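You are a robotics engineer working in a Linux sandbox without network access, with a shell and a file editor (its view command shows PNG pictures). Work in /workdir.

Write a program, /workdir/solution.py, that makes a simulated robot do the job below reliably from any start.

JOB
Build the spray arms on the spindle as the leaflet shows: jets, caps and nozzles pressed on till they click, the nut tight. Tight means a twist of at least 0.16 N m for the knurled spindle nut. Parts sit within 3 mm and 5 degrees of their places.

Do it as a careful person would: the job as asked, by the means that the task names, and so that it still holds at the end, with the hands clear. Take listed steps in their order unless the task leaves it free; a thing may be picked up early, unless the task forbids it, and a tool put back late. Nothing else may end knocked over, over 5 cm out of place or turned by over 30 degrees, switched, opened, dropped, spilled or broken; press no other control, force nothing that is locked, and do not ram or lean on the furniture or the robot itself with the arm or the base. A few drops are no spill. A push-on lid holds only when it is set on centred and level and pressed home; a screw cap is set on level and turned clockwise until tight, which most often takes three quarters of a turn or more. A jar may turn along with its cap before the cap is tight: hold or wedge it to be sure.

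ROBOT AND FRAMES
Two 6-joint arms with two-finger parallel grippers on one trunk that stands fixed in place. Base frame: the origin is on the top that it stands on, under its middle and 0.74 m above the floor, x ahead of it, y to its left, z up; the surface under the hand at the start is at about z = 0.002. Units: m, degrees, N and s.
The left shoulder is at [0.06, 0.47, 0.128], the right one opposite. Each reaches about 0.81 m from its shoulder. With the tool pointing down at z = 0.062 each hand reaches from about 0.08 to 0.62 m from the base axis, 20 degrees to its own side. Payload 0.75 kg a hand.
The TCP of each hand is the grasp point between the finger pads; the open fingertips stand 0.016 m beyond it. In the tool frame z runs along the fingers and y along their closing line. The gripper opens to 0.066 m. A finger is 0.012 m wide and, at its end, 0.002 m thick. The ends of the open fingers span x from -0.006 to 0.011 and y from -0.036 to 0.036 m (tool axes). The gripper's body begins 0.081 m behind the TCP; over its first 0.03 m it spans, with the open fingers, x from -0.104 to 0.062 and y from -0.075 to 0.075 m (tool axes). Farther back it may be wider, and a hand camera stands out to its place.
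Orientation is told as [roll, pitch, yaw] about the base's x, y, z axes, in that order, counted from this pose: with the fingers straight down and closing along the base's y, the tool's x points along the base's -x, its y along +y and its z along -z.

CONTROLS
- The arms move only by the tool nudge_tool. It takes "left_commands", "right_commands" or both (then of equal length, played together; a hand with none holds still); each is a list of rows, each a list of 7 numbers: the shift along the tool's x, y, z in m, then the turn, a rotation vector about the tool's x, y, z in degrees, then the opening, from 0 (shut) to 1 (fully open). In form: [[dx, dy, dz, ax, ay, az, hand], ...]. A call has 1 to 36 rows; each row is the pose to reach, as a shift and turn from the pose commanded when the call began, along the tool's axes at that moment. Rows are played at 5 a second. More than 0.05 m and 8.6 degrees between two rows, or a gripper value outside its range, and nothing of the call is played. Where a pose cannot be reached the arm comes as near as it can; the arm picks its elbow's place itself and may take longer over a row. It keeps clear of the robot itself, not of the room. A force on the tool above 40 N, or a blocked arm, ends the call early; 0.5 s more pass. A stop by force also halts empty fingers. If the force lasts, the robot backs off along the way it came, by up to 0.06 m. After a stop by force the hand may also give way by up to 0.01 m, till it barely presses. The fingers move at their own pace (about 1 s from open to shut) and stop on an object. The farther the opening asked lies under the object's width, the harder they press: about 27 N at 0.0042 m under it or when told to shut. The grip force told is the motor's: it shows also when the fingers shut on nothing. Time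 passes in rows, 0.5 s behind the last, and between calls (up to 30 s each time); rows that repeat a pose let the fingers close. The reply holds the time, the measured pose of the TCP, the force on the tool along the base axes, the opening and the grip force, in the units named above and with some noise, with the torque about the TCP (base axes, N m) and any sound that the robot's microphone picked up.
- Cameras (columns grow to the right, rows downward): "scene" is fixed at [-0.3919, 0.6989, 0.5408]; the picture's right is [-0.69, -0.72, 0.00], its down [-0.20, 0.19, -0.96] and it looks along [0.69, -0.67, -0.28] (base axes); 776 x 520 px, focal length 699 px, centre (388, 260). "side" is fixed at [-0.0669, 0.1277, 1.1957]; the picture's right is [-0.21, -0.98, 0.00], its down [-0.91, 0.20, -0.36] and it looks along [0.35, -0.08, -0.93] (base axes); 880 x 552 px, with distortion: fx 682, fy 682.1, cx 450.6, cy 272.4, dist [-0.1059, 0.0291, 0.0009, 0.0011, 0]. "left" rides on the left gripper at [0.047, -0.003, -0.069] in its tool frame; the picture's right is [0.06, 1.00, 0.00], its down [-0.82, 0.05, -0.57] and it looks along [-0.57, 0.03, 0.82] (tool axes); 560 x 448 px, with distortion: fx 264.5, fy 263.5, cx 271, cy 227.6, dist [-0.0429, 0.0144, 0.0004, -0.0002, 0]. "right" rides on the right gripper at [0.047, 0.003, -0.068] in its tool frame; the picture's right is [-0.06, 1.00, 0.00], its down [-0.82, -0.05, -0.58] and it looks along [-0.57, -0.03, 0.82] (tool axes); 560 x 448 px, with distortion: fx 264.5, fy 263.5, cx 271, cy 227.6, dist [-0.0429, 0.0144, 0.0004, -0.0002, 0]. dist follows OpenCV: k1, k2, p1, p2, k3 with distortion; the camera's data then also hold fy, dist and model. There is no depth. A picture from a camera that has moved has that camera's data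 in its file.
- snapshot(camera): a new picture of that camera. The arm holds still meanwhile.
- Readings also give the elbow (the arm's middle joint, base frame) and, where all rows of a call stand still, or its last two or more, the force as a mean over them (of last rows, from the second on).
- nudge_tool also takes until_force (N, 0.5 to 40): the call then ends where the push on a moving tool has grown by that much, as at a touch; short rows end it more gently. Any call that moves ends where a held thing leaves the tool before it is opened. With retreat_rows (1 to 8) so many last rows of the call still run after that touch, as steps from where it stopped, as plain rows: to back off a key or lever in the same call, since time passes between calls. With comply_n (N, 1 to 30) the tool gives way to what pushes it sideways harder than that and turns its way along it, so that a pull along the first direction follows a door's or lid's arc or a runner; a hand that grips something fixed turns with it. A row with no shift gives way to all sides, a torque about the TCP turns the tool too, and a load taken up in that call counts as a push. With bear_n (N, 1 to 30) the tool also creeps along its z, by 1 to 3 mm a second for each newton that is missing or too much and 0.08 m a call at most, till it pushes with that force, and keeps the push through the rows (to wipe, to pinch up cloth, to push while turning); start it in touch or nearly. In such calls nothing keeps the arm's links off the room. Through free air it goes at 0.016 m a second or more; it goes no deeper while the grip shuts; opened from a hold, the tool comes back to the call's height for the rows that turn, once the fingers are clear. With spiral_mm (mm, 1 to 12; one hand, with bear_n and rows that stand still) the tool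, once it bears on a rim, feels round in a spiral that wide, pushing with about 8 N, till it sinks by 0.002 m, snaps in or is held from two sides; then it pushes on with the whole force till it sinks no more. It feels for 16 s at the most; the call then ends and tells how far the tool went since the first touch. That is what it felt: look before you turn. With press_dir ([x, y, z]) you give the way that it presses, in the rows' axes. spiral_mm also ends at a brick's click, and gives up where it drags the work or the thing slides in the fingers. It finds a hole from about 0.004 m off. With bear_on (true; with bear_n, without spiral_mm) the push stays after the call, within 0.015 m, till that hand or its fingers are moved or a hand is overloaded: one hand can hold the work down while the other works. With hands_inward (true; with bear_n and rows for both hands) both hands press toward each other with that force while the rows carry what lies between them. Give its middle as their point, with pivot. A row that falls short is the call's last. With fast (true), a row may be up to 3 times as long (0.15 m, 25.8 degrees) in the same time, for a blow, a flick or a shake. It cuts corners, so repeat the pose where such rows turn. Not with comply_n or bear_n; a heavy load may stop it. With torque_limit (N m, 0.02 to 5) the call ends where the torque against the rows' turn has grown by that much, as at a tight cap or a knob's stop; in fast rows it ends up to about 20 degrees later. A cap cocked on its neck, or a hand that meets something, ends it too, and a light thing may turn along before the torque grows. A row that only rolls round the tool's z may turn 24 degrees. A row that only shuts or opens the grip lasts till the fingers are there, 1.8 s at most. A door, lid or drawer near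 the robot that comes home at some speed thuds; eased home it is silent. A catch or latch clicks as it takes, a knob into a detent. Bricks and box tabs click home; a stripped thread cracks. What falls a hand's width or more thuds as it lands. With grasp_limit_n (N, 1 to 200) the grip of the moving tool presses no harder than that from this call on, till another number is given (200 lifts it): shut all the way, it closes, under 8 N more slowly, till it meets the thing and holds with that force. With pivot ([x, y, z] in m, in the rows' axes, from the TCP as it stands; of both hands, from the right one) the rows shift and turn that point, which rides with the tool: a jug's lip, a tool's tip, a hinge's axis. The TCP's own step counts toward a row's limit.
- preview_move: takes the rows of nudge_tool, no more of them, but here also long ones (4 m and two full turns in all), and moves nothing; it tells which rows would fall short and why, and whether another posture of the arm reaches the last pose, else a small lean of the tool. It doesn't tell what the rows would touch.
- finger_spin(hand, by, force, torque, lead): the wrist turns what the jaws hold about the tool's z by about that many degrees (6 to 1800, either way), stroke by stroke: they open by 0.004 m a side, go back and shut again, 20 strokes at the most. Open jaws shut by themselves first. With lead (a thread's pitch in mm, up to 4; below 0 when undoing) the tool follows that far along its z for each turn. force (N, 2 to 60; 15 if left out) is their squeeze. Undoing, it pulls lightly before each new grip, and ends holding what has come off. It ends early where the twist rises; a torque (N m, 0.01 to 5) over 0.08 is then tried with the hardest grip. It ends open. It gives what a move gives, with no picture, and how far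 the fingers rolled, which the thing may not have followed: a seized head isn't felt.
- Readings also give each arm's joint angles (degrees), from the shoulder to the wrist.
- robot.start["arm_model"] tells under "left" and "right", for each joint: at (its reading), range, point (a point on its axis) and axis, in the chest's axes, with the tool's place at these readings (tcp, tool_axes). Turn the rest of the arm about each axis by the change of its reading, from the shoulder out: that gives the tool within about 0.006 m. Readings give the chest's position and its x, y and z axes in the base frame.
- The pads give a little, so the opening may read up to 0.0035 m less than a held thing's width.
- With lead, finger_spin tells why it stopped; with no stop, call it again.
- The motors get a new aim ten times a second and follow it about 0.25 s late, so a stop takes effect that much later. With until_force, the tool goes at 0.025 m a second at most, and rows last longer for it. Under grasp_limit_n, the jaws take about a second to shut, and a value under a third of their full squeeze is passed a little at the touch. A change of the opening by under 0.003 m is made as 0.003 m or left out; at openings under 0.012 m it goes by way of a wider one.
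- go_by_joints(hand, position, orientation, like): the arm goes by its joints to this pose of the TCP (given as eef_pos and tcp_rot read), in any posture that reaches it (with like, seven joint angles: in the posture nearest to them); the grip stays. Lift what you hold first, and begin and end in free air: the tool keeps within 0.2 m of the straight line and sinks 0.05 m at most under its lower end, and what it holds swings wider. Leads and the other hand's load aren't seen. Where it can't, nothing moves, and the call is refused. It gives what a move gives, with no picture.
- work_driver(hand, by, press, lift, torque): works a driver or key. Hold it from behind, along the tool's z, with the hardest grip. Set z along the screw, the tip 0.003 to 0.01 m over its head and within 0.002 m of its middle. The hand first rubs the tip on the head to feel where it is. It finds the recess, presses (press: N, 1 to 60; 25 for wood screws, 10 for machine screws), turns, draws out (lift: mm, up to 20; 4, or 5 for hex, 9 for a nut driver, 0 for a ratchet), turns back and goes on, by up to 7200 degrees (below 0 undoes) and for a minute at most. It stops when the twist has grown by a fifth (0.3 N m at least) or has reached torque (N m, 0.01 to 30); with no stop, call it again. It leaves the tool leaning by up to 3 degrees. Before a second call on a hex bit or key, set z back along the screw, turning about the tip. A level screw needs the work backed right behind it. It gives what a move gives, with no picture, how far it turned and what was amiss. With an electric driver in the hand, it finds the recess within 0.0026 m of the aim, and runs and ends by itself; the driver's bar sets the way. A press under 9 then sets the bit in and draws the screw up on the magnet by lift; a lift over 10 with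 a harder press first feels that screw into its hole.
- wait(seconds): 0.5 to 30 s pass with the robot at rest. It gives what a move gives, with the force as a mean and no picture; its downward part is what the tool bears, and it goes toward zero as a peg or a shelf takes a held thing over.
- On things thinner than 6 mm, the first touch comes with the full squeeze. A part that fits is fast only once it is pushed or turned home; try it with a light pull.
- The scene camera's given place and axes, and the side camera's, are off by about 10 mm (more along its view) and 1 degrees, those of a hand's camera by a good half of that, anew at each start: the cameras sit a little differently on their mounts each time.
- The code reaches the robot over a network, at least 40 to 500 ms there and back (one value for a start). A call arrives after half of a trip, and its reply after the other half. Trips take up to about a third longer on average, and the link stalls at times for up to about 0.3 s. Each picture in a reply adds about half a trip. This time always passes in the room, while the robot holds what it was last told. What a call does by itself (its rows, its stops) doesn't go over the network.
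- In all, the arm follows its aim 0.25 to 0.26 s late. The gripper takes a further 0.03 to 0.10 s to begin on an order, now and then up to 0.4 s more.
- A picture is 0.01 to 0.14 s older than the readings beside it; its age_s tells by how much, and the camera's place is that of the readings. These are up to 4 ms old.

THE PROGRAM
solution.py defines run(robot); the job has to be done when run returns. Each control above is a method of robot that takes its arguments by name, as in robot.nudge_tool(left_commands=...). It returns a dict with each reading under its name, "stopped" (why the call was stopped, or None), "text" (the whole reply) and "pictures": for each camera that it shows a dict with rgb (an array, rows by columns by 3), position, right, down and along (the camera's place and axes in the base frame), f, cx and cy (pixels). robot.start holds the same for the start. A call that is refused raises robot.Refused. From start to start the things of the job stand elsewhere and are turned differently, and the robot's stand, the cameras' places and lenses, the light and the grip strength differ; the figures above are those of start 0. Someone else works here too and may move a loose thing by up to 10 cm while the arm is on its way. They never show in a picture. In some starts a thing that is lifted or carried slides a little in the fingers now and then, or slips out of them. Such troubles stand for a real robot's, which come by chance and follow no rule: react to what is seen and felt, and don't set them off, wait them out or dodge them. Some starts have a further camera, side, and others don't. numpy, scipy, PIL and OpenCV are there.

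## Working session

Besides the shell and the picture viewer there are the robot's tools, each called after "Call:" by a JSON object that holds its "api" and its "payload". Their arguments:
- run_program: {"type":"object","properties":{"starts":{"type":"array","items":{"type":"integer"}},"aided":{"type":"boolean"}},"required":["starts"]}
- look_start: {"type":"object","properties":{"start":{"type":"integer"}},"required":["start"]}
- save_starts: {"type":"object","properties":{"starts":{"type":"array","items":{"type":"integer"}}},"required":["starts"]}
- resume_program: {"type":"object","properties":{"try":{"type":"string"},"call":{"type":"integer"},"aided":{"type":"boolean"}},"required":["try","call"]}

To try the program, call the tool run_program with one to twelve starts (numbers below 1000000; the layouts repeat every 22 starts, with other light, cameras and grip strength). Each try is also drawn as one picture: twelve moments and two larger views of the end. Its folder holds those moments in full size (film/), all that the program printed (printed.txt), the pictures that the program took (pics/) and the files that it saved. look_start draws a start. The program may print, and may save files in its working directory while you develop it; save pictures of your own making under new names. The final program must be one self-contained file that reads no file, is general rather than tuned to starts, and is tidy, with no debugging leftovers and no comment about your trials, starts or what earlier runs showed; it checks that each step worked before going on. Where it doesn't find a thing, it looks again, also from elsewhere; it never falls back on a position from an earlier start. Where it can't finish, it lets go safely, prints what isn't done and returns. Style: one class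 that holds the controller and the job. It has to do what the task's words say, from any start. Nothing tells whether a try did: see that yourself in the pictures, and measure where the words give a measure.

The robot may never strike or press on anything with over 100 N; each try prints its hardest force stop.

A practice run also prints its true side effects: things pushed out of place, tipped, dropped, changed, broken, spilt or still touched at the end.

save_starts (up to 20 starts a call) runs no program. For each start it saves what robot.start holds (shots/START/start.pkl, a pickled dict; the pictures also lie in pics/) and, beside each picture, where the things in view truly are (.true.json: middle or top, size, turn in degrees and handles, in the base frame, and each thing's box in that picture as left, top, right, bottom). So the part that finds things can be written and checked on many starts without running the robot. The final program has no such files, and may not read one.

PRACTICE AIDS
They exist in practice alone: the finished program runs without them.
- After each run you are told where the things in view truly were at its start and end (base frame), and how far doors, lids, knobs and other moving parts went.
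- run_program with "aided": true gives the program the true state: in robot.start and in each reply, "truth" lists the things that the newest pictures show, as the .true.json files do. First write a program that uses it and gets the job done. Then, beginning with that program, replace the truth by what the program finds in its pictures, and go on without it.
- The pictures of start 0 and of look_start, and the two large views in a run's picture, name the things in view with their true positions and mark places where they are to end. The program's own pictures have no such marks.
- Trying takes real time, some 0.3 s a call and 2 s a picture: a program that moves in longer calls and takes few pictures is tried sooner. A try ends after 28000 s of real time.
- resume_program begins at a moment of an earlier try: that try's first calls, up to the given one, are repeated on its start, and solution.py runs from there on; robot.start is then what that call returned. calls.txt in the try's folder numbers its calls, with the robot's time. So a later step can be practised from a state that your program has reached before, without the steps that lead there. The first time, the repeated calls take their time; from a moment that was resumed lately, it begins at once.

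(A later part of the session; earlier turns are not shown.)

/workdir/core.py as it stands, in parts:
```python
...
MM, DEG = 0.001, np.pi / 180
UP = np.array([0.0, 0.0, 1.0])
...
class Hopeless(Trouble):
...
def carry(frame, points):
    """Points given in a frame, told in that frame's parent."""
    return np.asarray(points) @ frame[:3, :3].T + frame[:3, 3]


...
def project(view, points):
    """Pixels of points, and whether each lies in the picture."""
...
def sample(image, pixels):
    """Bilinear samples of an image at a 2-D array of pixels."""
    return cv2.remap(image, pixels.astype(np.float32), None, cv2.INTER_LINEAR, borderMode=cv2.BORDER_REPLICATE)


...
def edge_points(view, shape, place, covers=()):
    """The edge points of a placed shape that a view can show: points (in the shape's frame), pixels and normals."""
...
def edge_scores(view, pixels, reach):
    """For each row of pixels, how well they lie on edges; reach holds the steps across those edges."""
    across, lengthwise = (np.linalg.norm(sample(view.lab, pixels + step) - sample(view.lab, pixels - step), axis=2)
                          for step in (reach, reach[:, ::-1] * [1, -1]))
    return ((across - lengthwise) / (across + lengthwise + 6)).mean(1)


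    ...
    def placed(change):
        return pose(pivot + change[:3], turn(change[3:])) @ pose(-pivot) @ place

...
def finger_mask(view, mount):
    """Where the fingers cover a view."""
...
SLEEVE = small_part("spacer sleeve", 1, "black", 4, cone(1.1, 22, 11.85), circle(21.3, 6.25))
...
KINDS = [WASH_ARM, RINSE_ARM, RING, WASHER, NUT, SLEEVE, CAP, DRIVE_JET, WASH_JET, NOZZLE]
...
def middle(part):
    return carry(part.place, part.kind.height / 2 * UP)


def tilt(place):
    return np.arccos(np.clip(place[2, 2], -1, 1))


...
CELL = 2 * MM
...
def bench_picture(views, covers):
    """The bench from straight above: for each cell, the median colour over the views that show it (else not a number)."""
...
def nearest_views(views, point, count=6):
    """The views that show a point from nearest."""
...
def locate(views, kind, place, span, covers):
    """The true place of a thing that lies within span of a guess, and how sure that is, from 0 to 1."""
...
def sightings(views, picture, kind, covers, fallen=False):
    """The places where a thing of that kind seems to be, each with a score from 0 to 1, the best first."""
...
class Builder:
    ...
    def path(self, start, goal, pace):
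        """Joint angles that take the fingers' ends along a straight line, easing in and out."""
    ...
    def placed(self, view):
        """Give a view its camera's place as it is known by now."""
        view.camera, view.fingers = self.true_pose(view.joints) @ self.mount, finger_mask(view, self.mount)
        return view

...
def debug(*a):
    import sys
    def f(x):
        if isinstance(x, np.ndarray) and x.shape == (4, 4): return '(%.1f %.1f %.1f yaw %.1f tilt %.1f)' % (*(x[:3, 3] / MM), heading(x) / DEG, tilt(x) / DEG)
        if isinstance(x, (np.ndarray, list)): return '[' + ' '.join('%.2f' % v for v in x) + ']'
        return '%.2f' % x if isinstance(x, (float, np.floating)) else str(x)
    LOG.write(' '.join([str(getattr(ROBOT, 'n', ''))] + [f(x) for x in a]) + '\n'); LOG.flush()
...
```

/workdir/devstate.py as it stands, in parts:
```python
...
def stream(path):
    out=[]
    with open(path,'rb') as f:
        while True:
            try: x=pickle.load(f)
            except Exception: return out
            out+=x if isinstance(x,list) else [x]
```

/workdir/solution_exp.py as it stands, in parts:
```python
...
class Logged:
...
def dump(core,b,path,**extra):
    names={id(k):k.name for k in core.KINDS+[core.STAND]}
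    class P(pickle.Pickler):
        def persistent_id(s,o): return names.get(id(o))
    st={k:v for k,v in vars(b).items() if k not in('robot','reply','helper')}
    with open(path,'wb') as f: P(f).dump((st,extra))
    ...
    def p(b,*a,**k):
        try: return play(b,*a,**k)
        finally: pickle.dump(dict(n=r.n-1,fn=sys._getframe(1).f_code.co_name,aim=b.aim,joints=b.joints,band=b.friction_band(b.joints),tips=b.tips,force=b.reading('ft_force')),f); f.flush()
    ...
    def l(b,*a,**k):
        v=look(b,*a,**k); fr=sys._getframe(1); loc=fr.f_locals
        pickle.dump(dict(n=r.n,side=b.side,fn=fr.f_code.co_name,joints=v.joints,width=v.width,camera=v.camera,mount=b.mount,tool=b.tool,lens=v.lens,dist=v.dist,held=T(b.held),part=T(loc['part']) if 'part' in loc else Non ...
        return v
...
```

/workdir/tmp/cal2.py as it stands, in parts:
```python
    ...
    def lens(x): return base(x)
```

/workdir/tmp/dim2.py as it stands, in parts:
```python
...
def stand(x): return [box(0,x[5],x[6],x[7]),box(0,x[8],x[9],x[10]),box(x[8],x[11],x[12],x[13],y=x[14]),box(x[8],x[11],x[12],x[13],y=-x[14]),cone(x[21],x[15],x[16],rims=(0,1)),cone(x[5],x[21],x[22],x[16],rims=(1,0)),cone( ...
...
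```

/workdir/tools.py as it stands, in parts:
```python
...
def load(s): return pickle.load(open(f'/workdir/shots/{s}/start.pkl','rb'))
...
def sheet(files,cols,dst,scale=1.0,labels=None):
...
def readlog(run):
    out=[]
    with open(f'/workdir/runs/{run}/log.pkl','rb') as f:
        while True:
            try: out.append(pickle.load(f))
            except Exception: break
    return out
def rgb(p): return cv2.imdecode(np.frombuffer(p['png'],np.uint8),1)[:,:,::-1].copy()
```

```bash
cd /workdir && cat > vw.py <<'F'
# offline: views of a run with the current core
import sys,functools,warnings; warnings.simplefilter('ignore'); sys.path.insert(0,'/workdir')
import core as c, numpy as np, cv2, devstate, glob
from core import *
from tools import readlog,rgb,sheet,truth
class Dummy:
    class Refused(Exception): pass
    start=None
@functools.lru_cache(2)
def log(run): return readlog(run)
def looks(run): return devstate.stream(f'/workdir/runs/{run}/looks.pkl')
def state(run,step):
    return devstate.load(c,Dummy(),glob.glob(f'/workdir/runs/{run}/states/{step:02d}_*.pkl')[0])[0]
def view(run,l,b=None):
    im=rgb(log(run)[l['n']-1][3]['pictures'][l.get('side','right')])
    v=SimpleNamespace(rgb=im,lab=cv2.cvtColor(im.astype(np.float32)/255,cv2.COLOR_RGB2Lab),lens=l['lens'],dist=l['dist'],joints=l['joints'],width=l['width'],camera=l['camera'],n=l['n'])
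    v.fingers=finger_mask(v,l['mount'])
    return b.placed(v) if b else v
def survey(run):
    b=state(run,1); return b,[view(run,l,b) for l in looks(run)[:26]]
def show(picture):
    return (cv2.cvtColor(np.nan_to_num(picture).astype(np.float32),cv2.COLOR_Lab2BGR)*255).clip(0,255).astype(np.uint8)
def cell(p): return (int(round((p[1]+0.64)/CELL)),int(round(p[0]/CELL)))
F
cat > tmp/fs.py <<'F'
from vw import *
import pickle
from multiprocessing import Pool
def one(run):
    b,V=survey(run); pic=bench_picture(V,[b.stand]); return run,pic,[middle(p) for p in b.loose],b.stand.place,b.free_spots
if __name__=='__main__':
    runs=sorted(d.split('/')[-1] for d in glob.glob('runs/03[34]_*'))+sorted(d.split('/')[-1] for d in glob.glob('runs/032_*'))
    with Pool(6) as p: R=p.map(one,runs)
    pickle.dump(R,open('tmp/pics.pkl','wb'))
    ims=[]
    for run,pic,parts,st,fs in R[:12]:
        im=show(pic)
        for s in fs: im[cell(s)[1],cell(s)[0]]=(0,255,0)
        ims.append(im)
    sheet(ims,4,'tmp/o.png',1,[r[0] for r in R[:12]])
F
nproc; PYTHONPATH=. python tmp/fs.py
```

```text
2Traceback (most recent call last):
  File "/workdir/tmp/fs.py", line 1, in <module>
    from vw import *
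  File "/workdir/vw.py", line 3, in <module>
    import core as c, numpy as np, cv2, devstate, glob
  File "/workdir/core.py", line 7, in <module>
    import cv2
ModuleNotFoundError: No module named 'cv2'
```

```bash
cd /workdir && echo $PYTHONPATH; PYTHONPATH=$PYTHONPATH:. python tmp/fs.py
```

```text
(no output)
```

View /workdir/tmp/o.png

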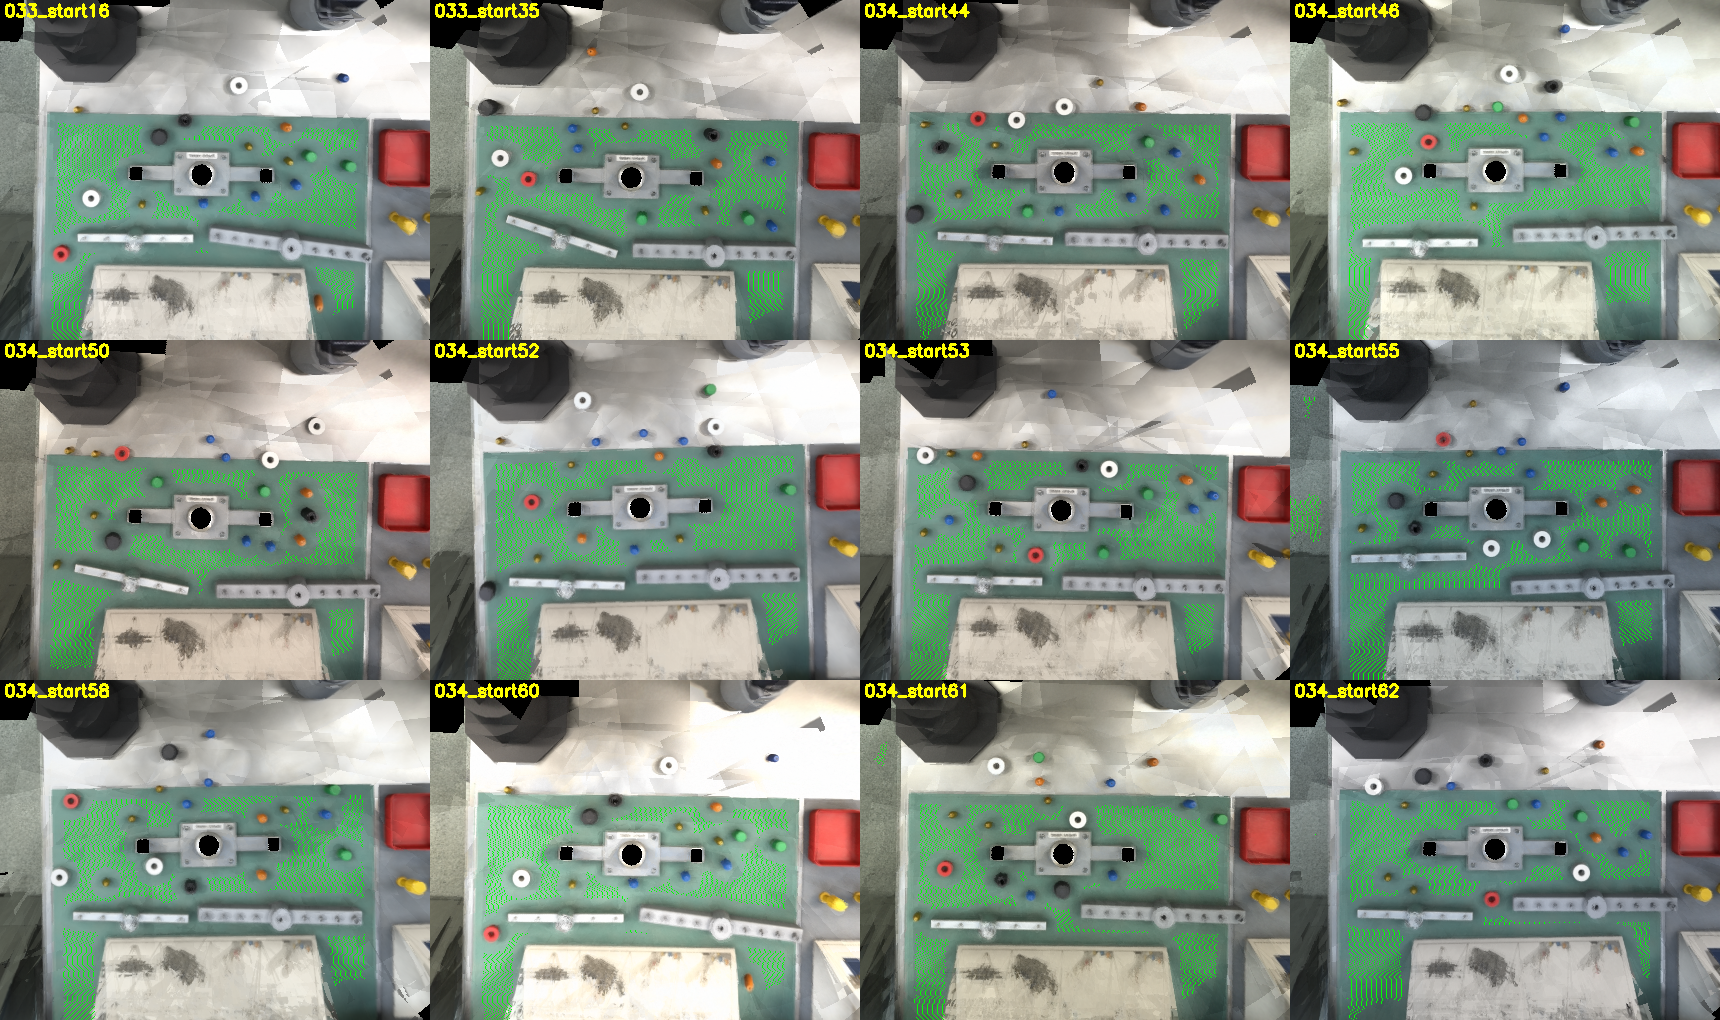

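```bash
cd /workdir && grep -n -B14 -A30 "slipped" runs/034_start61/debug.txt | cut -c1-150; echo =====; grep -n -B14 -A12 "slipped" runs/032_start35/debug.txt | cut -c1-150; python - <<'F'
from tools import *
L=readlog('034_start61')
import re
n=int([l for l in open('runs/034_start61/debug.txt') if 'slipped' in l][0].split()[0])
for k in range(n-6,n+2):
    r=L[k][3]; print(k,L[k][1],len(L[k][2].get('right_commands',[])),r.get('clock'),r.get('right_eef_pos'),r.get('right_gripper_width'),r.get('right_gripper_force'),r.get('stopped'),[l for l in r.get('text','').splitlines() if 'heard' in l])
F
```

```text
101-223   down [-0.19 0.62 -0.16] [2.10 1.10 4.20]
102-227   on spindle 0.80 [0.39 0.39 0.24] -0.58
103-227 pick wash arm (464.9 -36.3 -0.2 yaw -2.2 tilt 0.4) 87.84 15.00 59.60
104-230   seen 0.85 (464.5 -36.4 -0.1 yaw -2.1 tilt 0.4)
105-231     settle [0.71 -0.25 -3.42]
106-232     settle [-0.77 -0.46 -2.04]
107-234   seen 0.84 (464.4 -36.2 -0.2 yaw -2.1 tilt 0.3)
108-235     settle [-0.27 -0.36 -2.27]
109-236     settle [-1.83 0.32 -2.04]
110-237     settle [0.12 -0.05 0.44]
111-239   seen 0.77 (464.3 -35.9 -0.3 yaw -2.1 tilt 0.3)
112-239   at grip [0.09 -0.25 0.03]
113-242   gripped 0.77 [5.13 0.39 21.71] [-14.41 -0.05 -55.45] [-0.19 -0.31 0.21]
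114-245   held 0.75 [5.05 0.43 21.79] [-14.18 -0.18 -55.51] 41.20
115:246 TROUBLE the wash arm has slipped out of the fingers
116-270 found wash arm 0.87 (460.5 -46.4 -0.5 yaw 3.3 tilt 0.3)
117-270 pick wash arm (460.5 -46.4 -0.5 yaw 3.3 tilt 0.3) -86.71 0.00 59.60
118-273   seen 0.86 (460.7 -46.6 -0.1 yaw 3.2 tilt 0.3)
119-274     settle [0.16 -1.22 -2.34]
120-276   seen 0.84 (461.0 -46.6 -0.2 yaw 3.3 tilt 0.2)
121-277     settle [-0.61 -0.81 -3.78]
122-278     settle [-1.28 -0.75 -3.40]
123-279     settle [0.97 -0.15 -1.29]
124-281   seen 0.76 (461.0 -46.1 -0.1 yaw 3.2 tilt 0.2)
125-281   at grip [0.79 -0.32 -1.72]
126-284   gripped 0.78 [4.93 0.48 20.50] [-0.40 -0.10 -57.29] [0.09 -0.22 -0.18]
127-287   held 0.78 [4.97 0.46 20.44] [-0.49 -0.08 -57.29] 41.20
128-290   held 0.78 [4.99 0.46 23.90] [-0.24 -0.03 -57.30] 41.20
129-291     settle [-0.67 0.34 -0.06]
130-293   held 0.77 [4.98 0.45 23.90] [-0.23 -0.00 -57.30] 41.20
131-294     settle [0.23 1.54 -0.29]
132-296     settle [-0.46 -0.18 -0.81]
133-297   down [-0.29 -0.84 -0.51] [9.50 8.00 1.30]
134-298   down [0.62 -0.42 -1.53] [0.70 0.60 3.40]
135-299   down [0.47 -0.14 0.52] [2.60 1.00 3.90]
136-303   on spindle 0.91 [0.08 -0.34 -0.19] -0.40
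137-304 pick flushing cap (154.0 -283.3 -1.4 yaw 0.0 tilt 0.3) 0.00 0.00 37.80
138-307   seen 0.95 (154.4 -282.9 -1.7 yaw 0.0 tilt 0.9)
139-308     settle [0.27 1.03 -0.14]
140-310   seen 0.89 (154.6 -282.6 -2.3 yaw 0.0 tilt 0.8)
141-311     settle [0.48 -0.05 0.21]
142-313   seen 0.92 (154.8 -282.4 -2.7 yaw -0.0 tilt 1.2)
143-313   at grip [0.29 -0.41 0.21]
144-316   gripped 1.00 [4.75 0.32 19.22] [-1.21 0.01 -57.28] [-0.10 -0.38 0.02]
145-319   held 0.96 [4.77 0.31 19.23] [-1.39 0.03 -57.28] 20.60
=====
49-173   held 0.96 [4.35 0.43 18.99] [-0.34 0.00 -57.29] 32.00
50-176   held 0.88 [4.40 0.46 18.85] [-0.27 -0.07 -57.30] 32.00
51-181   held 0.94 [4.37 0.45 18.82] [-0.14 -0.07 -57.30] 32.00
52-183   down [-0.27 -1.66 -0.47] [1.20 0.60 4.70]
53-184   down [-0.02 0.50 -1.37] [1.00 0.50 3.60]
54-185   down [-0.65 0.33 -0.01] [1.00 1.10 4.50]
55-189   on spindle 0.81 [0.22 0.02 0.34] -1.21
56-189 pick wash arm (500.0 -73.0 0.1 yaw -1.3 tilt 0.2) -1.29 10.00 59.60
57-192   seen 0.73 (500.3 -72.7 0.2 yaw -1.2 tilt 0.1)
58-195   seen 0.63 (500.2 -72.8 0.2 yaw -1.3 tilt 0.1)
59-203   seen 0.67 (500.1 -72.7 0.3 yaw -1.2 tilt 0.2)
60-203   at grip [0.29 0.17 0.04]
61-206   gripped 0.64 [8.50 0.39 36.83] [-9.87 0.05 -56.44] [-0.12 -0.31 -0.32]
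62-209   held 0.59 [8.46 0.35 36.83] [-9.83 0.09 -56.45] 43.20
63:210 TROUBLE the wash arm has slipped out of the fingers
64-390 TROUBLE no wash arm is to be seen
65-570 TROUBLE no wash arm is to be seen
66-750 TROUBLE no wash arm is to be seen
67-930 TROUBLE no wash arm is to be seen
68-1110 TROUBLE no wash arm is to be seen
69-1290 TROUBLE no wash arm is to be seen
70-1470 TROUBLE no wash arm is to be seen
240 wait 0 388.3 [0.4594, -0.0339, 0.0248] 0.0412 32.4 None []
241 snapshot 0 None None None None None []
242 nudge_tool 3 390.5 [0.4594, -0.0367, 0.0591] 0.0412 32.6 None []
243 wait 0 391.8 [0.4599, -0.0367, 0.0608] 0.0412 32.1 None []
244 snapshot 0 None None None None None []
245 nudge_tool 20 394.9 [0.4457, -0.0492, 0.1654] 0.0 24.3 stopped in row 5 (right hand): the held thing left the tool; the commanded pose is now the measured one []
246 go_by_joints 0 396.0 [0.4458, -0.0504, 0.1662] 0.0 24.0 None []
247 nudge_tool 1 397.2 [0.4458, -0.0504, 0.1663] 0.01 0.1 None []
```

```bash
cd /workdir && grep -n "found\|TROUBLE\|pick spacer\|bearings" runs/034_start55/debug.txt | tail -28 | cut -c1-140; cat > tmp/fp.py <<'F'
from vw import *
run='034_start55'; L=looks(run)
print([(l['n'],l['fn'][0],l['side'][0]) for l in L if l['n']>590][:200])
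F
python tmp/fp.py
```

```text
12:80 found drive jet 0.95 (325.3 -15.4 0.4 yaw 0.0 tilt 0.5)
13:80 found wash jet 0.98 (221.0 -218.1 0.6 yaw 0.0 tilt 0.3)
14:80 found wash jet 0.95 (202.6 -176.7 -1.3 yaw -0.0 tilt 0.1)
15:80 found wash jet 0.94 (266.2 -160.0 0.2 yaw -0.0 tilt 0.2)
16:80 found wash jet 0.93 (91.5 -89.3 -1.3 yaw 0.0 tilt 0.4)
17:80 found rinse nozzle 0.98 (267.2 -355.6 0.1 yaw -0.0 tilt 0.1)
18:80 found rinse nozzle 0.96 (226.3 -282.5 0.2 yaw -0.0 tilt 0.6)
19:80 found rinse nozzle 0.95 (377.3 -497.9 -0.1 yaw -0.0 tilt 0.1)
20:80 found rinse nozzle 0.92 (126.3 -274.5 -1.4 yaw -0.0 tilt 0.6)
34:102 pick spacer sleeve (374.8 -390.9 -0.4 yaw 0.0 tilt 0.6) 0.00 0.00 39.70
337:556 pick spacer sleeve (392.8 -578.5 -0.5 yaw 0.1 tilt 4.9) 0.00 0.00 39.70
345:567 TROUBLE the fingers missed the spacer sleeve
346:591 found spacer sleeve 0.70 (376.1 -191.5 11.6 yaw 18.2 tilt 91.5)
347:659 bearings 0.59 4102 (344.5 -227.9 1.6 yaw 0.3 tilt 0.4) [0.00 0.06 0.66 1.03 -0.30 -1.60] [44.12 -4.13 -58.84] (337.5 -227.8 0.0 yaw 
348:660 TROUBLE the spacer sleeve is out of reach
349:684 found spacer sleeve 0.72 (321.7 -329.4 12.0 yaw -179.9 tilt 84.6)
350:687 TROUBLE the spacer sleeve is out of reach
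351:711 found spacer sleeve 0.72 (210.4 0.1 11.9 yaw -166.5 tilt 91.8)
352:713 pick spacer sleeve (210.4 0.1 11.9 yaw -166.5 tilt 91.8) 13.51 -35.00 39.70
354:717 TROUBLE the spacer sleeve is no longer where it was
355:897 found spacer sleeve 0.71 (340.7 -308.1 11.8 yaw -115.1 tilt 89.2)
356:900 TROUBLE the spacer sleeve is out of reach
357:924 found spacer sleeve 0.88 (331.3 -305.0 11.9 yaw -179.7 tilt 92.0)
358:927 TROUBLE the spacer sleeve is out of reach
359:951 found spacer sleeve 0.76 (341.7 -330.9 0.0 yaw -0.0 tilt 0.4)
360:954 TROUBLE the spacer sleeve is out of reach
361:978 found spacer sleeve 0.69 (361.8 -306.2 11.7 yaw 0.5 tilt 93.6)
362:981 TROUBLE the spacer sleeve is out of reach
[(591, 't', 'r'), (596, 't', 'l'), (599, 't', 'l'), (602, 't', 'l'), (605, 't', 'l'), (608, 't', 'l'), (611, 't', 'l'), (614, 't', 'l'), (617, 't', 'l'), (620, 't', 'l'), (623, 't', 'l'), (626, 't', 'l'), (629, 't', 'l'), (632, 't', 'l'), (635, 't', 'l'), (638, 't', 'l'), (641, 't', 'l'), (644, 't', 'l'), (647, 't', 'l'), (650, 't', 'l'), (653, 't', 'l'), (656, 't', 'l'), (659, 't', 'l'), (666, 't', 'r'), (669, 't', 'r'), (672, 't', 'r'), (675, 't', 'r'), (678, 't', 'r'), (681, 't', 'r'), (684, 't', 'r'), (693, 't', 'r'), (696, 't', 'r'), (699, 't', 'r'), (702, 't', 'r'), (705, 't', 'r'), (708, 't', 'r'), (711, 't', 'r'), (717, 'p', 'r'), (723, 't', 'r'), (726, 't', 'r'), (729, 't', 'r'), (732, 't', 'r'), (735, 't', 'r'), (738, 't', 'r'), (741, 't', 'r'), (744, 't', 'r'), (747, 't', 'r'), (750, 't', 'r'), (753, 't', 'r'), (756, 't', 'r'), (759, 't', 'r'), (762, 't', 'r'), (765, 't', 'r'), (768, 't', 'r'), (771, 't', 'r'), (774, 't', 'r'), (777, 't', 'r'), (780, 't', 'r'), (783, 't', 'r'), (786, 't', 'r'), (789, 't', 'r'), (792, 't', 'r'), (795, 't', 'r'), (798, 't', 'r'), (801, 't',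 'r'), (804, 't', 'r'), (807, 't', 'r'), (810, 't', 'r'), (813, 't', 'r'), (816, 't', 'r'), (819, 't', 'r'), (822, 't', 'r'), (825, 't', 'r'), (828, 't', 'r'), (831, 't', 'r'), (834, 't', 'r'), (837, 't', 'r'), (840, 't', 'r'), (843, 't', 'r'), (846, 't', 'r'), (849, 't', 'r'), (852, 't', 'r'), (855, 't', 'r'), (858, 't', 'r'), (861, 't', 'r'), (864, 't', 'r'), (867, 't', 'r'), (870, 't', 'r'), (873, 't', 'r'), (876, 't', 'r'), (879, 't', 'r'), (882, 't', 'r'), (885, 't', 'r'), (888, 't', 'r'), (891, 't', 'r'), (894, 't', 'r'), (897, 't', 'r'), (906, 't', 'r'), (909, 't', 'r'), (912, 't', 'r'), (915, 't', 'r'), (918, 't', 'r'), (921, 't', 'r'), (924, 't', 'r'), (933, 't', 'r'), (936, 't', 'r'), (939, 't', 'r'), (942, 't', 'r'), (945, 't', 'r'), (948, 't', 'r'), (951, 't', 'r'), (960, 't', 'r'), (963, 't', 'r'), (966, 't', 'r'), (969, 't', 'r'), (972, 't', 'r'), (975, 't', 'r'), (978, 't', 'r')]
```

```bash
cd /workdir && grep -n -B16 -A14 "does not get" runs/034_start62/debug.txt | cut -c1-150; grep -n -B8 -A8 "nut has shifted" runs/034_start58/debug.txt | cut -c1-150; cat tmp/tr2.py
```

```text
60-149   down [0.05 -0.40 -0.13] [1.50 2.20 5.60]
61-150   down [0.16 0.30 0.95] [0.60 1.70 4.20]
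62-154   on spindle 0.90 [0.12 0.26 -0.19] -0.01
63-154 pick wash arm (444.9 -32.5 0.3 yaw -0.0 tilt 0.3) -90.03 0.00 59.60
64-157   seen 0.85 (445.5 -32.6 0.9 yaw -0.1 tilt 0.1)
65-158     settle [-0.20 0.25 1.66]
66-160   seen 0.79 (445.4 -32.9 0.8 yaw -0.1 tilt 0.1)
67-161     settle [0.39 -1.05 -3.02]
68-162     settle [-2.00 -0.18 -3.28]
69-163     settle [0.53 -0.53 -2.10]
70-164     settle [0.53 1.42 2.40]
71-165     settle [-1.19 -0.54 -6.54]
72-166     settle [2.30 1.84 8.16]
73-168     settle [0.31 0.05 5.10]
74-169     settle [-0.83 -1.59 0.74]
75-171     settle [0.65 0.30 1.33]
76:172 TROUBLE the hand does not get to its place
77-175 pick wash arm (445.5 -32.8 0.8 yaw -0.1 tilt 0.1) -90.07 0.00 59.60
78-178   seen 0.84 (445.5 -32.6 0.9 yaw -0.1 tilt 0.2)
79-179     settle [-0.98 -0.88 -3.14]
80-180     settle [0.96 -0.57 -1.15]
81-182   seen 0.83 (445.6 -32.8 1.0 yaw -0.1 tilt 0.2)
82-183     settle [-1.24 0.13 -3.55]
83-184     settle [0.16 -3.03 -6.07]
84-185     settle [1.52 3.92 3.64]
85-188     settle [-0.44 -0.45 -4.19]
86-189     settle [1.92 2.56 4.92]
87-191     settle [-0.50 0.00 -0.64]
88-193   seen 0.77 (445.6 -32.7 0.8 yaw -0.1 tilt 0.2)
89-193   at grip [-0.49 -0.01 -0.53]
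90-196   gripped 0.76 [4.08 0.56 22.52] [-0.40 -0.69 -57.29] [-0.07 -0.14 -0.04]
609-933     settle [-0.16 0.42 0.70]
610-935   seen 0.70 (143.4 -301.6 0.6 yaw -0.0 tilt 0.6)
611-936     settle [0.04 0.55 0.37]
612-938   seen 0.75 (143.2 -301.5 0.4 yaw -0.0 tilt 0.9)
613-938   at grip [-0.10 0.28 0.58]
614-941   gripped 0.57 [0.26 0.08 25.27] [-0.57 0.05 -57.29] [0.34 -0.62 0.11]
615-944   held 0.58 [0.35 0.01 25.37] [-1.09 0.07 -57.29] 29.80
616-947   held 0.65 [0.58 -0.08 29.11] [-2.15 0.08 -57.26] 29.80
617:947 TROUBLE the spindle nut has shifted in the fingers
618-949 set down (418.0 -332.0 0.5 yaw -0.0 tilt 0.1) (417.5 -331.9 29.6 yaw -0.0 tilt 177.9)
619-951     settle [-0.28 0.10 -0.73]
620-956   left 0.83 (418.9 -332.9 1.3 yaw 0.1 tilt 0.7)
621-956 pick spindle nut (418.9 -332.9 1.3 yaw 0.1 tilt 0.7) 0.00 0.00 47.20
622-959   seen 0.77 (418.8 -332.8 1.4 yaw 0.1 tilt 0.6)
623-960     settle [0.03 -1.51 -1.05]
624-962   seen 0.79 (418.7 -332.8 1.3 yaw 0.1 tilt 0.1)
625-963     settle [0.25 -0.38 -0.35]
import sys; sys.path.insert(0,'/workdir')
import devstate, numpy as np, tools
run,a,b=sys.argv[1],int(sys.argv[2]),int(sys.argv[3])
T=devstate.stream(f'/workdir/runs/{run}/trace.pkl'); L=tools.readlog(run)
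np.set_printoptions(linewidth=250,suppress=True)
for t in T:
    if a<=t['n']<=b:
        print(t['n'],t['fn'][:5],len(L[t['n']][2].get('right_commands',[])),np.round(t['tips']*1000,1),'q',np.round(np.degrees(t['joints'][:5]),2),'e',np.round(np.degrees(t['aim']-t['joints'])[:5],2),'band',np.round(np.degrees(t['band'][:,1]),2),np.round(np.degrees(t['band'][:,2]),2))
```

```bash
cd /workdir && python tmp/tr2.py 034_start62 157 192
```

```text
157 move 5 [445.3 -32.4  30.6] q [48.52 54.93 35.88 -0.05 87.63] e [-0.12 -2.36  0.12  0.16 -0.4 ] band [-2.46 -0.26] [-0.89  0.01]
160 move 6 [445.9 -33.8   3.8] q [48.48 55.62 39.67 -0.37 83.41] e [-0.08 -0.42 -0.23 -0.08 -0.03] band [-2.46 -0.26] [-0.89  0.02]
161 move 11 [443.5 -33.    3.6] q [48.49 55.58 39.79  0.23 83.54] e [ 0.1  -0.33 -0.77 -0.13  0.2 ] band [-2.46 -0.26] [-0.89 -0.01]
162 move 10 [446.  -33.3   4.7] q [48.52 56.32 38.12 -0.4  84.61] e [-0.05 -0.83  0.1  -0.05 -0.28] band [-2.47 -0.26] [-0.89 -0.01]
163 move 10 [446.  -31.3   9.2] q [48.48 56.16 37.59  0.06 84.9 ] e [ 0.01 -0.68  0.48  0.05 -0.4 ] band [-2.47 -0.26] [-0.89 -0.01]
164 sink 2 [444.3 -33.3   0.3] q [48.48 56.91 37.82  0.03 84.9 ] e [ 0.01 -0.88  0.24  0.07 -0.4 ] band [-2.48 -0.26] [-0.89 -0.01]
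165 move 10 [447.8 -30.9  15. ] q [48.48 55.9  36.99 -0.21 85.29] e [ 0.02 -0.26 -0.76 -0.24 -0.01] band [-2.47 -0.26] [-0.89 -0.01]
166 slack 1 [448.1 -31.   14.9] q [48.45 55.95 36.9  -0.21 85.32] e [-0.01 -0.71 -0.35 -0.24 -0.04] band [-2.47 -0.26] [-0.88 -0.01]
167 trim 7 [445.8 -32.7  11.9] q [48.42 55.94 37.49  0.01 85.43] e [ 0.01 -0.7  -0.94 -0.04  0.28] band [-2.47 -0.26] [-0.88 -0.01]
168 sink 3 [444.6 -34.4   7.6] q [48.42 56.36 37.5  -0.05 85.72] e [ 0.02 -0.28 -0.96  0.02 -0.  ] band [-2.47 -0.26] [-0.88 -0.01]
169 slack 1 [444.7 -34.3   7.6] q [48.42 56.42 37.38 -0.05 85.77] e [-0.04 -0.72 -0.33  0.02 -0.06] band [-2.47 -0.26] [-0.88 -0.01]
170 trim 7 [446.1 -32.5   8.2] q [48.43 56.79 36.56 -0.02 85.87] e [-0.04 -1.08  0.49 -0.01 -0.56] band [-2.48 -0.26] [-0.88 -0.01]
171 sink 2 [445.2 -33.5   2.5] q [48.43 56.94 37.36 -0.05 85.28] e [-0.05 -0.38 -0.3   0.02  0.02] band [-2.48 -0.26] [-0.88 -0.01]
173 set_f 1 [445.  -33.7   1.2] q [48.45 56.98 37.53 -0.11 85.15] e [-0.06 -1.41 -0.62  0.04  0.13] band [-2.48 -0.26] [-0.88 -0.01]
174 move 4 [444.2 -34.5  28.6] q [48.48 56.   34.18 -0.11 89.47] e [-0.02 -1.47 -2.42  0.05  1.2 ] band [-2.47 -0.26] [-0.88 -0.01]
175 move 2 [445.2 -33.8  52.7] q [48.51 55.04 31.43 -0.22 92.2 ] e [ 0.08 -2.29 -0.16 -0.15 -0.39] band [-2.46 -0.26] [-0.93 -0.01]
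178 move 6 [444.5 -33.5  25.7] q [48.45 54.96 36.74  0.08 87.08] e [ 0.15 -0.18 -0.77  0.01  0.17] band [-2.44 -0.26] [-0.93 -0.02]
179 move 11 [446.5 -33.2  27.7] q [48.52 55.59 35.14 -0.43 88.03] e [ 0.02 -0.52 -0.07 -0.02 -0.18] band [-2.45 -0.26] [-0.93 -0.07]
182 move 5 [444.3 -32.6   3.4] q [48.53 56.05 38.92  0.02 84.03] e [-0.08 -1.19  0.35  0.09 -0.53] band [-2.45 -0.26] [-0.93 -0.07]
183 move 11 [445.7 -35.8   0.8] q [48.41 56.09 39.31 -0.5  83.94] e [-0.11 -0.78 -0.51  0.05 -0.05] band [-2.45 -0.26] [-0.93 -0.03]
184 move 11 [447.1 -28.8  10.5] q [48.58 57.02 35.67  0.03 85.82] e [ 0.04 -1.34  0.96  0.08 -1.  ] band [-2.47 -0.26] [-0.93 -0.03]
185 slack 1 [449.6 -25.9  10.2] q [48.61 57.6  34.61 -0.06 85.59] e [-0.07 -1.24  0.58  0.16 -0.77] band [-2.47 -0.26] [-0.93 -0.03]
186 trim 7 [442.7 -35.4   1. ] q [48.62 57.93 35.73 -0.38 87.31] e [-0.08 -1.57 -0.55 -0.1   0.21] band [-2.47 -0.26] [-0.93 -0.03]
187 trim 7 [445.1 -33.2   2.7] q [48.57 57.89 35.46 -0.34 86.76] e [-0.03 -1.53 -0.28 -0.13 -0.12] band [-2.47 -0.26] [-0.93 -0.03]
188 move 10 [447.5 -30.2  11.8] q [48.44 56.3  36.81  0.08 85.17] e [ 0.14 -0.55 -0.75  0.02  0.13] band [-2.46 -0.26] [-0.93 -0.03]
189 slack 1 [447.  -30.4  10.8] q [48.45 56.36 36.89  0.1  85.17] e [-0.05 -0.74 -0.55  0.01  0.13] band [-2.46 -0.28] [-0.91 -0.03]
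190 trim 7 [445.1 -32.7   6.3] q [48.43 56.43 37.62  0.12 85.15] e [-0.03 -0.81 -1.28 -0.01  0.56] band [-2.46 -0.28] [-0.91 -0.03]
```

```bash
cd /workdir && cat > tmp/fp.py <<'F'
from vw import *
import pickle
def ratio(views,kind,place):
    ang=np.arange(12)*30*DEG; m=carry(place,kind.height/2*UP)
    P=carry(place,[[0.7*kind.radius*np.cos(a),0.7*kind.radius*np.sin(a),s*kind.height] for a in ang for s in(.5,.8)])
    out=[]
    for v in views:
        px,sh=project(v,P); L=sample(v.lab,px[None])[0][:,0]
        R=np.hypot(kind.radius,kind.height/2)*1.5; d=np.linalg.norm(m-v.camera[:3,3]); c0=project(v,m[None])[0]
        ring=c0+R/d*v.lens[0,0]*np.c_[np.cos(ang),np.sin(ang)]
        out.append((np.median(L),np.median(sample(v.lab,ring[None])[0][:,0])))
    return np.round(np.median(out,0))
for run in('034_start55','034_start44','034_start60','034_start50','034_start61'):
    b,V=survey(run)
    print(run,[(p.kind.name[-4:],ratio(nearest_views(V,middle(p),4),p.kind,p.place)) for p in b.loose if p.kind.colour=='black'])
run='034_start55'; L=[l for l in looks(run) if l['fn']=='tour' and l['side']=='right']; b=state(run,15)
for a,z in((570,591),(666,684),(693,711),(906,924),(933,951),(960,978)):
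    V=[view(run,l) for l in L if a<=l['n']<=z]; cov=b.fixed+b.stack; pic=bench_picture(V,cov)
    for s,p in sightings(V,pic,SLEEVE,cov,True)[:4]:
        if s>.5: print(a,round(s,2),np.round(p[:3,3]/MM),round(tilt(p)/DEG),ratio(nearest_views(V,p[:3,3],4),SLEEVE,p))
F
python tmp/fp.py
```

```text
034_start55 [(' nut', array([25., 41.], dtype=float32)), ('eeve', array([25., 41.], dtype=float32))]
034_start44 [(' nut', array([32., 47.], dtype=float32)), ('eeve', array([31., 49.], dtype=float32))]
034_start60 [(' nut', array([37., 56.], dtype=float32)), ('eeve', array([31., 58.], dtype=float32))]
034_start50 [(' nut', array([37., 50.], dtype=float32)), ('eeve', array([19., 48.], dtype=float32))]
034_start61 [(' nut', array([34., 44.], dtype=float32)), ('eeve', array([27., 49.], dtype=float32))]
570 0.7 [ 376. -191.   12.] 92 [43. 46.]
570 0.67 [ 320. -110.   12.] 89 [36. 44.]
570 0.62 [ 340. -323.   12.] 89 [55. 48.]
570 0.57 [ 360. -268.   12.] 89 [37. 49.]
666 0.72 [ 322. -329.   12.] 85 [46. 44.]
666 0.72 [ 162. -433.   12.] 83 [36. 29.]
666 0.67 [ 174. -566.   12.] 94 [54. 55.]
666 0.59 [ 367. -193.   12.] 98 [41. 46.]
693 0.72 [210.   0.  12.] 92 [45. 51.]
693 0.69 [ 348. -182.   12.] 91 [45. 57.]
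693 0.67 [ 363. -266.   12.] 90 [32. 53.]
693 0.66 [ 66. 151.  12.] 93 nan
906 0.88 [ 331. -305.   12.] 92 [41. 51.]
906 0.72 [ 333. -290.   12.] 92 [43. 49.]
906 0.72 [207.   2.  12.] 91 nan
906 0.69 [ 92. 110.  12.] 92 nan
933 0.76 [ 342. -331.    0.] 0 [52. 52.]
933 0.72 [204.  12.  12.] 91 nan
933 0.66 [ 64. 151.  12.] 93 nan
933 0.64 [ 366. -278.   12.] 89 [40. 55.]
960 0.69 [ 362. -306.   12.] 94 [40. 49.]
960 0.66 [ 68. 148.  12.] 93 nan
960 0.64 [ 362. -268.   12.] 89 [43. 50.]
```

```bash
cd /workdir && cat > tmp/fp.py <<'F'
from vw import *
import pickle
def crisp(views,kind,place,cov):
    S=[];N=[]
    for v in views:
        P,px,nn=edge_points(v,kind.shape,place,cov)
        if len(P)>=4: S.append(edge_scores(v,px[None],1.5*nn)[0]); N.append(len(P))
    return np.average(S,weights=N) if S else 0
for run in('034_start55','034_start44','034_start60','034_start50','034_start61','034_start58','034_start63','032_start27'):
    b,V=survey(run)
    print(run,' '.join('%s %.2f'%(p.kind.name[-4:],crisp(nearest_views(V,middle(p),4),p.kind,p.place,b.fixed)) for p in b.loose))
run='034_start55'; L=[l for l in looks(run) if l['fn']=='tour' and l['side']=='right']; b=state(run,15)
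for a,z in((570,591),(666,684),(693,711),(906,924),(933,951),(960,978)):
    V=[view(run,l) for l in L if a<=l['n']<=z]; cov=b.fixed+b.stack; pic=bench_picture(V,cov)
    for s,p in sightings(V,pic,SLEEVE,cov,True)[:4]:
        if s>.5: print(a,round(s,2),np.round(p[:3,3]/MM),round(tilt(p)/DEG),round(crisp(nearest_views(V,p[:3,3],4),SLEEVE,p,cov),2))
F
python tmp/fp.py
```

```text
034_start55  arm 0.52  arm 0.45 ring 0.68 ring 0.70 sher 0.74  nut 0.45 eeve 0.55  cap 0.61  cap 0.62  jet 0.68  jet 0.66  jet 0.65  jet 0.65  jet 0.68  jet 0.61 zzle 0.61 zzle 0.54 zzle 0.60 zzle 0.52
034_start44  arm 0.55  arm 0.47 ring 0.70 ring 0.71 sher 0.77  nut 0.50 eeve 0.57  cap 0.67  cap 0.63  jet 0.69  jet 0.68  jet 0.63  jet 0.65  jet 0.67  jet 0.69 zzle 0.61 zzle 0.64 zzle 0.54 zzle 0.58
034_start60  arm 0.57  arm 0.47 ring 0.70 ring 0.58 sher 0.73  nut 0.54 eeve 0.56  cap 0.64  cap 0.65  jet 0.68  jet 0.47  jet 0.67  jet 0.59  jet 0.60  jet 0.55 zzle 0.63 zzle 0.54 zzle 0.56 zzle 0.44
034_start50  arm 0.54  arm 0.46 ring 0.49 ring 0.65 sher 0.77  nut 0.51 eeve 0.60  cap 0.69  cap 0.67  jet 0.64  jet 0.66  jet 0.67  jet 0.63  jet 0.65  jet 0.65 zzle 0.60 zzle 0.61 zzle 0.48 zzle 0.47
034_start61  arm 0.52  arm 0.46 ring 0.74 ring 0.66 sher 0.81  nut 0.46 eeve 0.61  cap 0.62  cap 0.67  jet 0.65  jet 0.70  jet 0.62  jet 0.66  jet 0.69  jet 0.53 zzle 0.62 zzle 0.59 zzle 0.65 zzle 0.54
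034_start58  arm 0.57  arm 0.48 ring 0.71 ring 0.67 sher 0.77  nut 0.61 eeve 0.62  cap 0.55  cap 0.65  jet 0.71  jet 0.71  jet 0.64  jet 0.64  jet 0.65  jet 0.67 zzle 0.55 zzle 0.58 zzle 0.65 zzle 0.43
034_start63  arm 0.54  arm 0.45 ring 0.72 ring 0.77 sher 0.74  nut 0.44 eeve 0.58  cap 0.64  cap 0.64  jet 0.66  jet 0.62  jet 0.64  jet 0.58  jet 0.60  jet 0.64 zzle 0.59 zzle 0.47 zzle 0.62 zzle 0.54
032_start27  arm 0.56  arm 0.48 ring 0.73 ring 0.66 sher 0.77  nut 0.52 eeve 0.58  cap 0.68  cap 0.67  jet 0.69  jet 0.64  jet 0.67  jet 0.61  jet 0.68  jet 0.68 zzle 0.66 zzle 0.65 zzle 0.61 zzle 0.49
570 0.7 [ 376. -191.   12.] 92 0.4
570 0.67 [ 320. -110.   12.] 89 0.15
570 0.62 [ 340. -323.   12.] 89 -0.11
570 0.57 [ 360. -268.   12.] 89 0.08
666 0.72 [ 322. -329.   12.] 85 0.26
666 0.72 [ 162. -433.   12.] 83 0.47
666 0.67 [ 174. -566.   12.] 94 0.0
666 0.59 [ 367. -193.   12.] 98 0.21
693 0.72 [210.   0.  12.] 92 -0.04
693 0.69 [ 348. -182.   12.] 91 0.1
693 0.67 [ 363. -266.   12.] 90 0.34
693 0.66 [ 66. 151.  12.] 93 0
906 0.88 [ 331. -305.   12.] 92 0.35
906 0.72 [ 333. -290.   12.] 92 0.07
906 0.72 [207.   2.  12.] 91 0
906 0.69 [ 92. 110.  12.] 92 0
933 0.76 [ 342. -331.    0.] 0 0.11
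933 0.72 [204.  12.  12.] 91 0
933 0.66 [ 64. 151.  12.] 93 0
933 0.64 [ 366. -278.   12.] 89 0.1
960 0.69 [ 362. -306.   12.] 94 0.23
960 0.66 [ 68. 148.  12.] 93 0
960 0.64 [ 362. -268.   12.] 89 0.25
```

```bash
cd /workdir && cat > tmp/fp.py <<'F'
from vw import *
import collections
KN={k.name:k for k in KINDS}
def crisp(views,kind,place,cov):
    S=[];N=[]
    for v in views:
        P,px,nn=edge_points(v,kind.shape,place,cov)
        if len(P)>=4: S.append(edge_scores(v,px[None],1.5*nn)[0]); N.append(len(P))
    return np.average(S,weights=N) if S else 0
R=collections.defaultdict(list)
for run in sorted(d.split('/')[-1] for d in glob.glob('runs/034_*')):
    L=looks(run); b=state(run,1)
    for k,l in enumerate(L):
        if l['fn']=='pick' and l['held'] is None and (L[k-1]['fn']!='pick' or L[k-1]['held'] is not None) and l['part']:
            v=view(run,l); kind=KN[l['part'][0]]; p,s=locate([v],kind,l['part'][1],10*MM,b.fixed)
            R[kind.name].append((round(crisp([v],kind,p,b.fixed),2),round(s,2)))
for k,v in R.items(): print(k,len(v),[(float(a),float(b)) for a,b in sorted(v)[:7]])
F
python tmp/fp.py
```

```text
wash jet 62 [(0.01, 0.0), (0.61, 0.9), (0.64, 0.95), (0.65, 0.93), (0.65, 0.93), (0.66, 0.89), (0.67, 0.89)]
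rinse nozzle 65 [(0.55, 0.94), (0.57, 0.92), (0.58, 0.87), (0.59, 0.92), (0.59, 0.97), (0.61, 0.94), (0.62, 0.93)]
bearing ring 29 [(0.63, 0.92), (0.65, 0.96), (0.66, 0.92), (0.66, 0.95), (0.67, 0.96), (0.68, 0.96), (0.69, 0.88)]
wash arm 16 [(0.48, 0.84), (0.49, 0.77), (0.49, 0.87), (0.51, 0.83), (0.51, 0.85), (0.52, 0.85), (0.54, 0.82)]
flushing cap 31 [(0.57, 0.9), (0.57, 0.94), (0.58, 0.84), (0.58, 0.85), (0.58, 0.93), (0.58, 0.96), (0.59, 0.84)]
drive jet 33 [(0.01, 0.0), (0.03, 0.0), (0.68, 0.9), (0.68, 0.96), (0.7, 0.91), (0.7, 0.92), (0.7, 0.92)]
spacer sleeve 15 [(0.15, 0.54), (0.25, 0.34), (0.53, 0.84), (0.53, 0.93), (0.55, 0.88), (0.56, 0.88), (0.58, 0.85)]
rinse arm 11 [(0.49, 0.7), (0.51, 0.63), (0.52, 0.73), (0.52, 0.75), (0.53, 0.72), (0.53, 0.73), (0.54, 0.7)]
thrust washer 14 [(0.77, 0.94), (0.77, 0.96), (0.77, 0.96), (0.78, 0.95), (0.79, 0.91), (0.79, 0.95), (0.8, 0.92)]
spindle nut 16 [(0.35, 0.65), (0.4, 0.79), (0.41, 0.73), (0.44, 0.88), (0.45, 0.81), (0.46, 0.94), (0.47, 0.86)]
```

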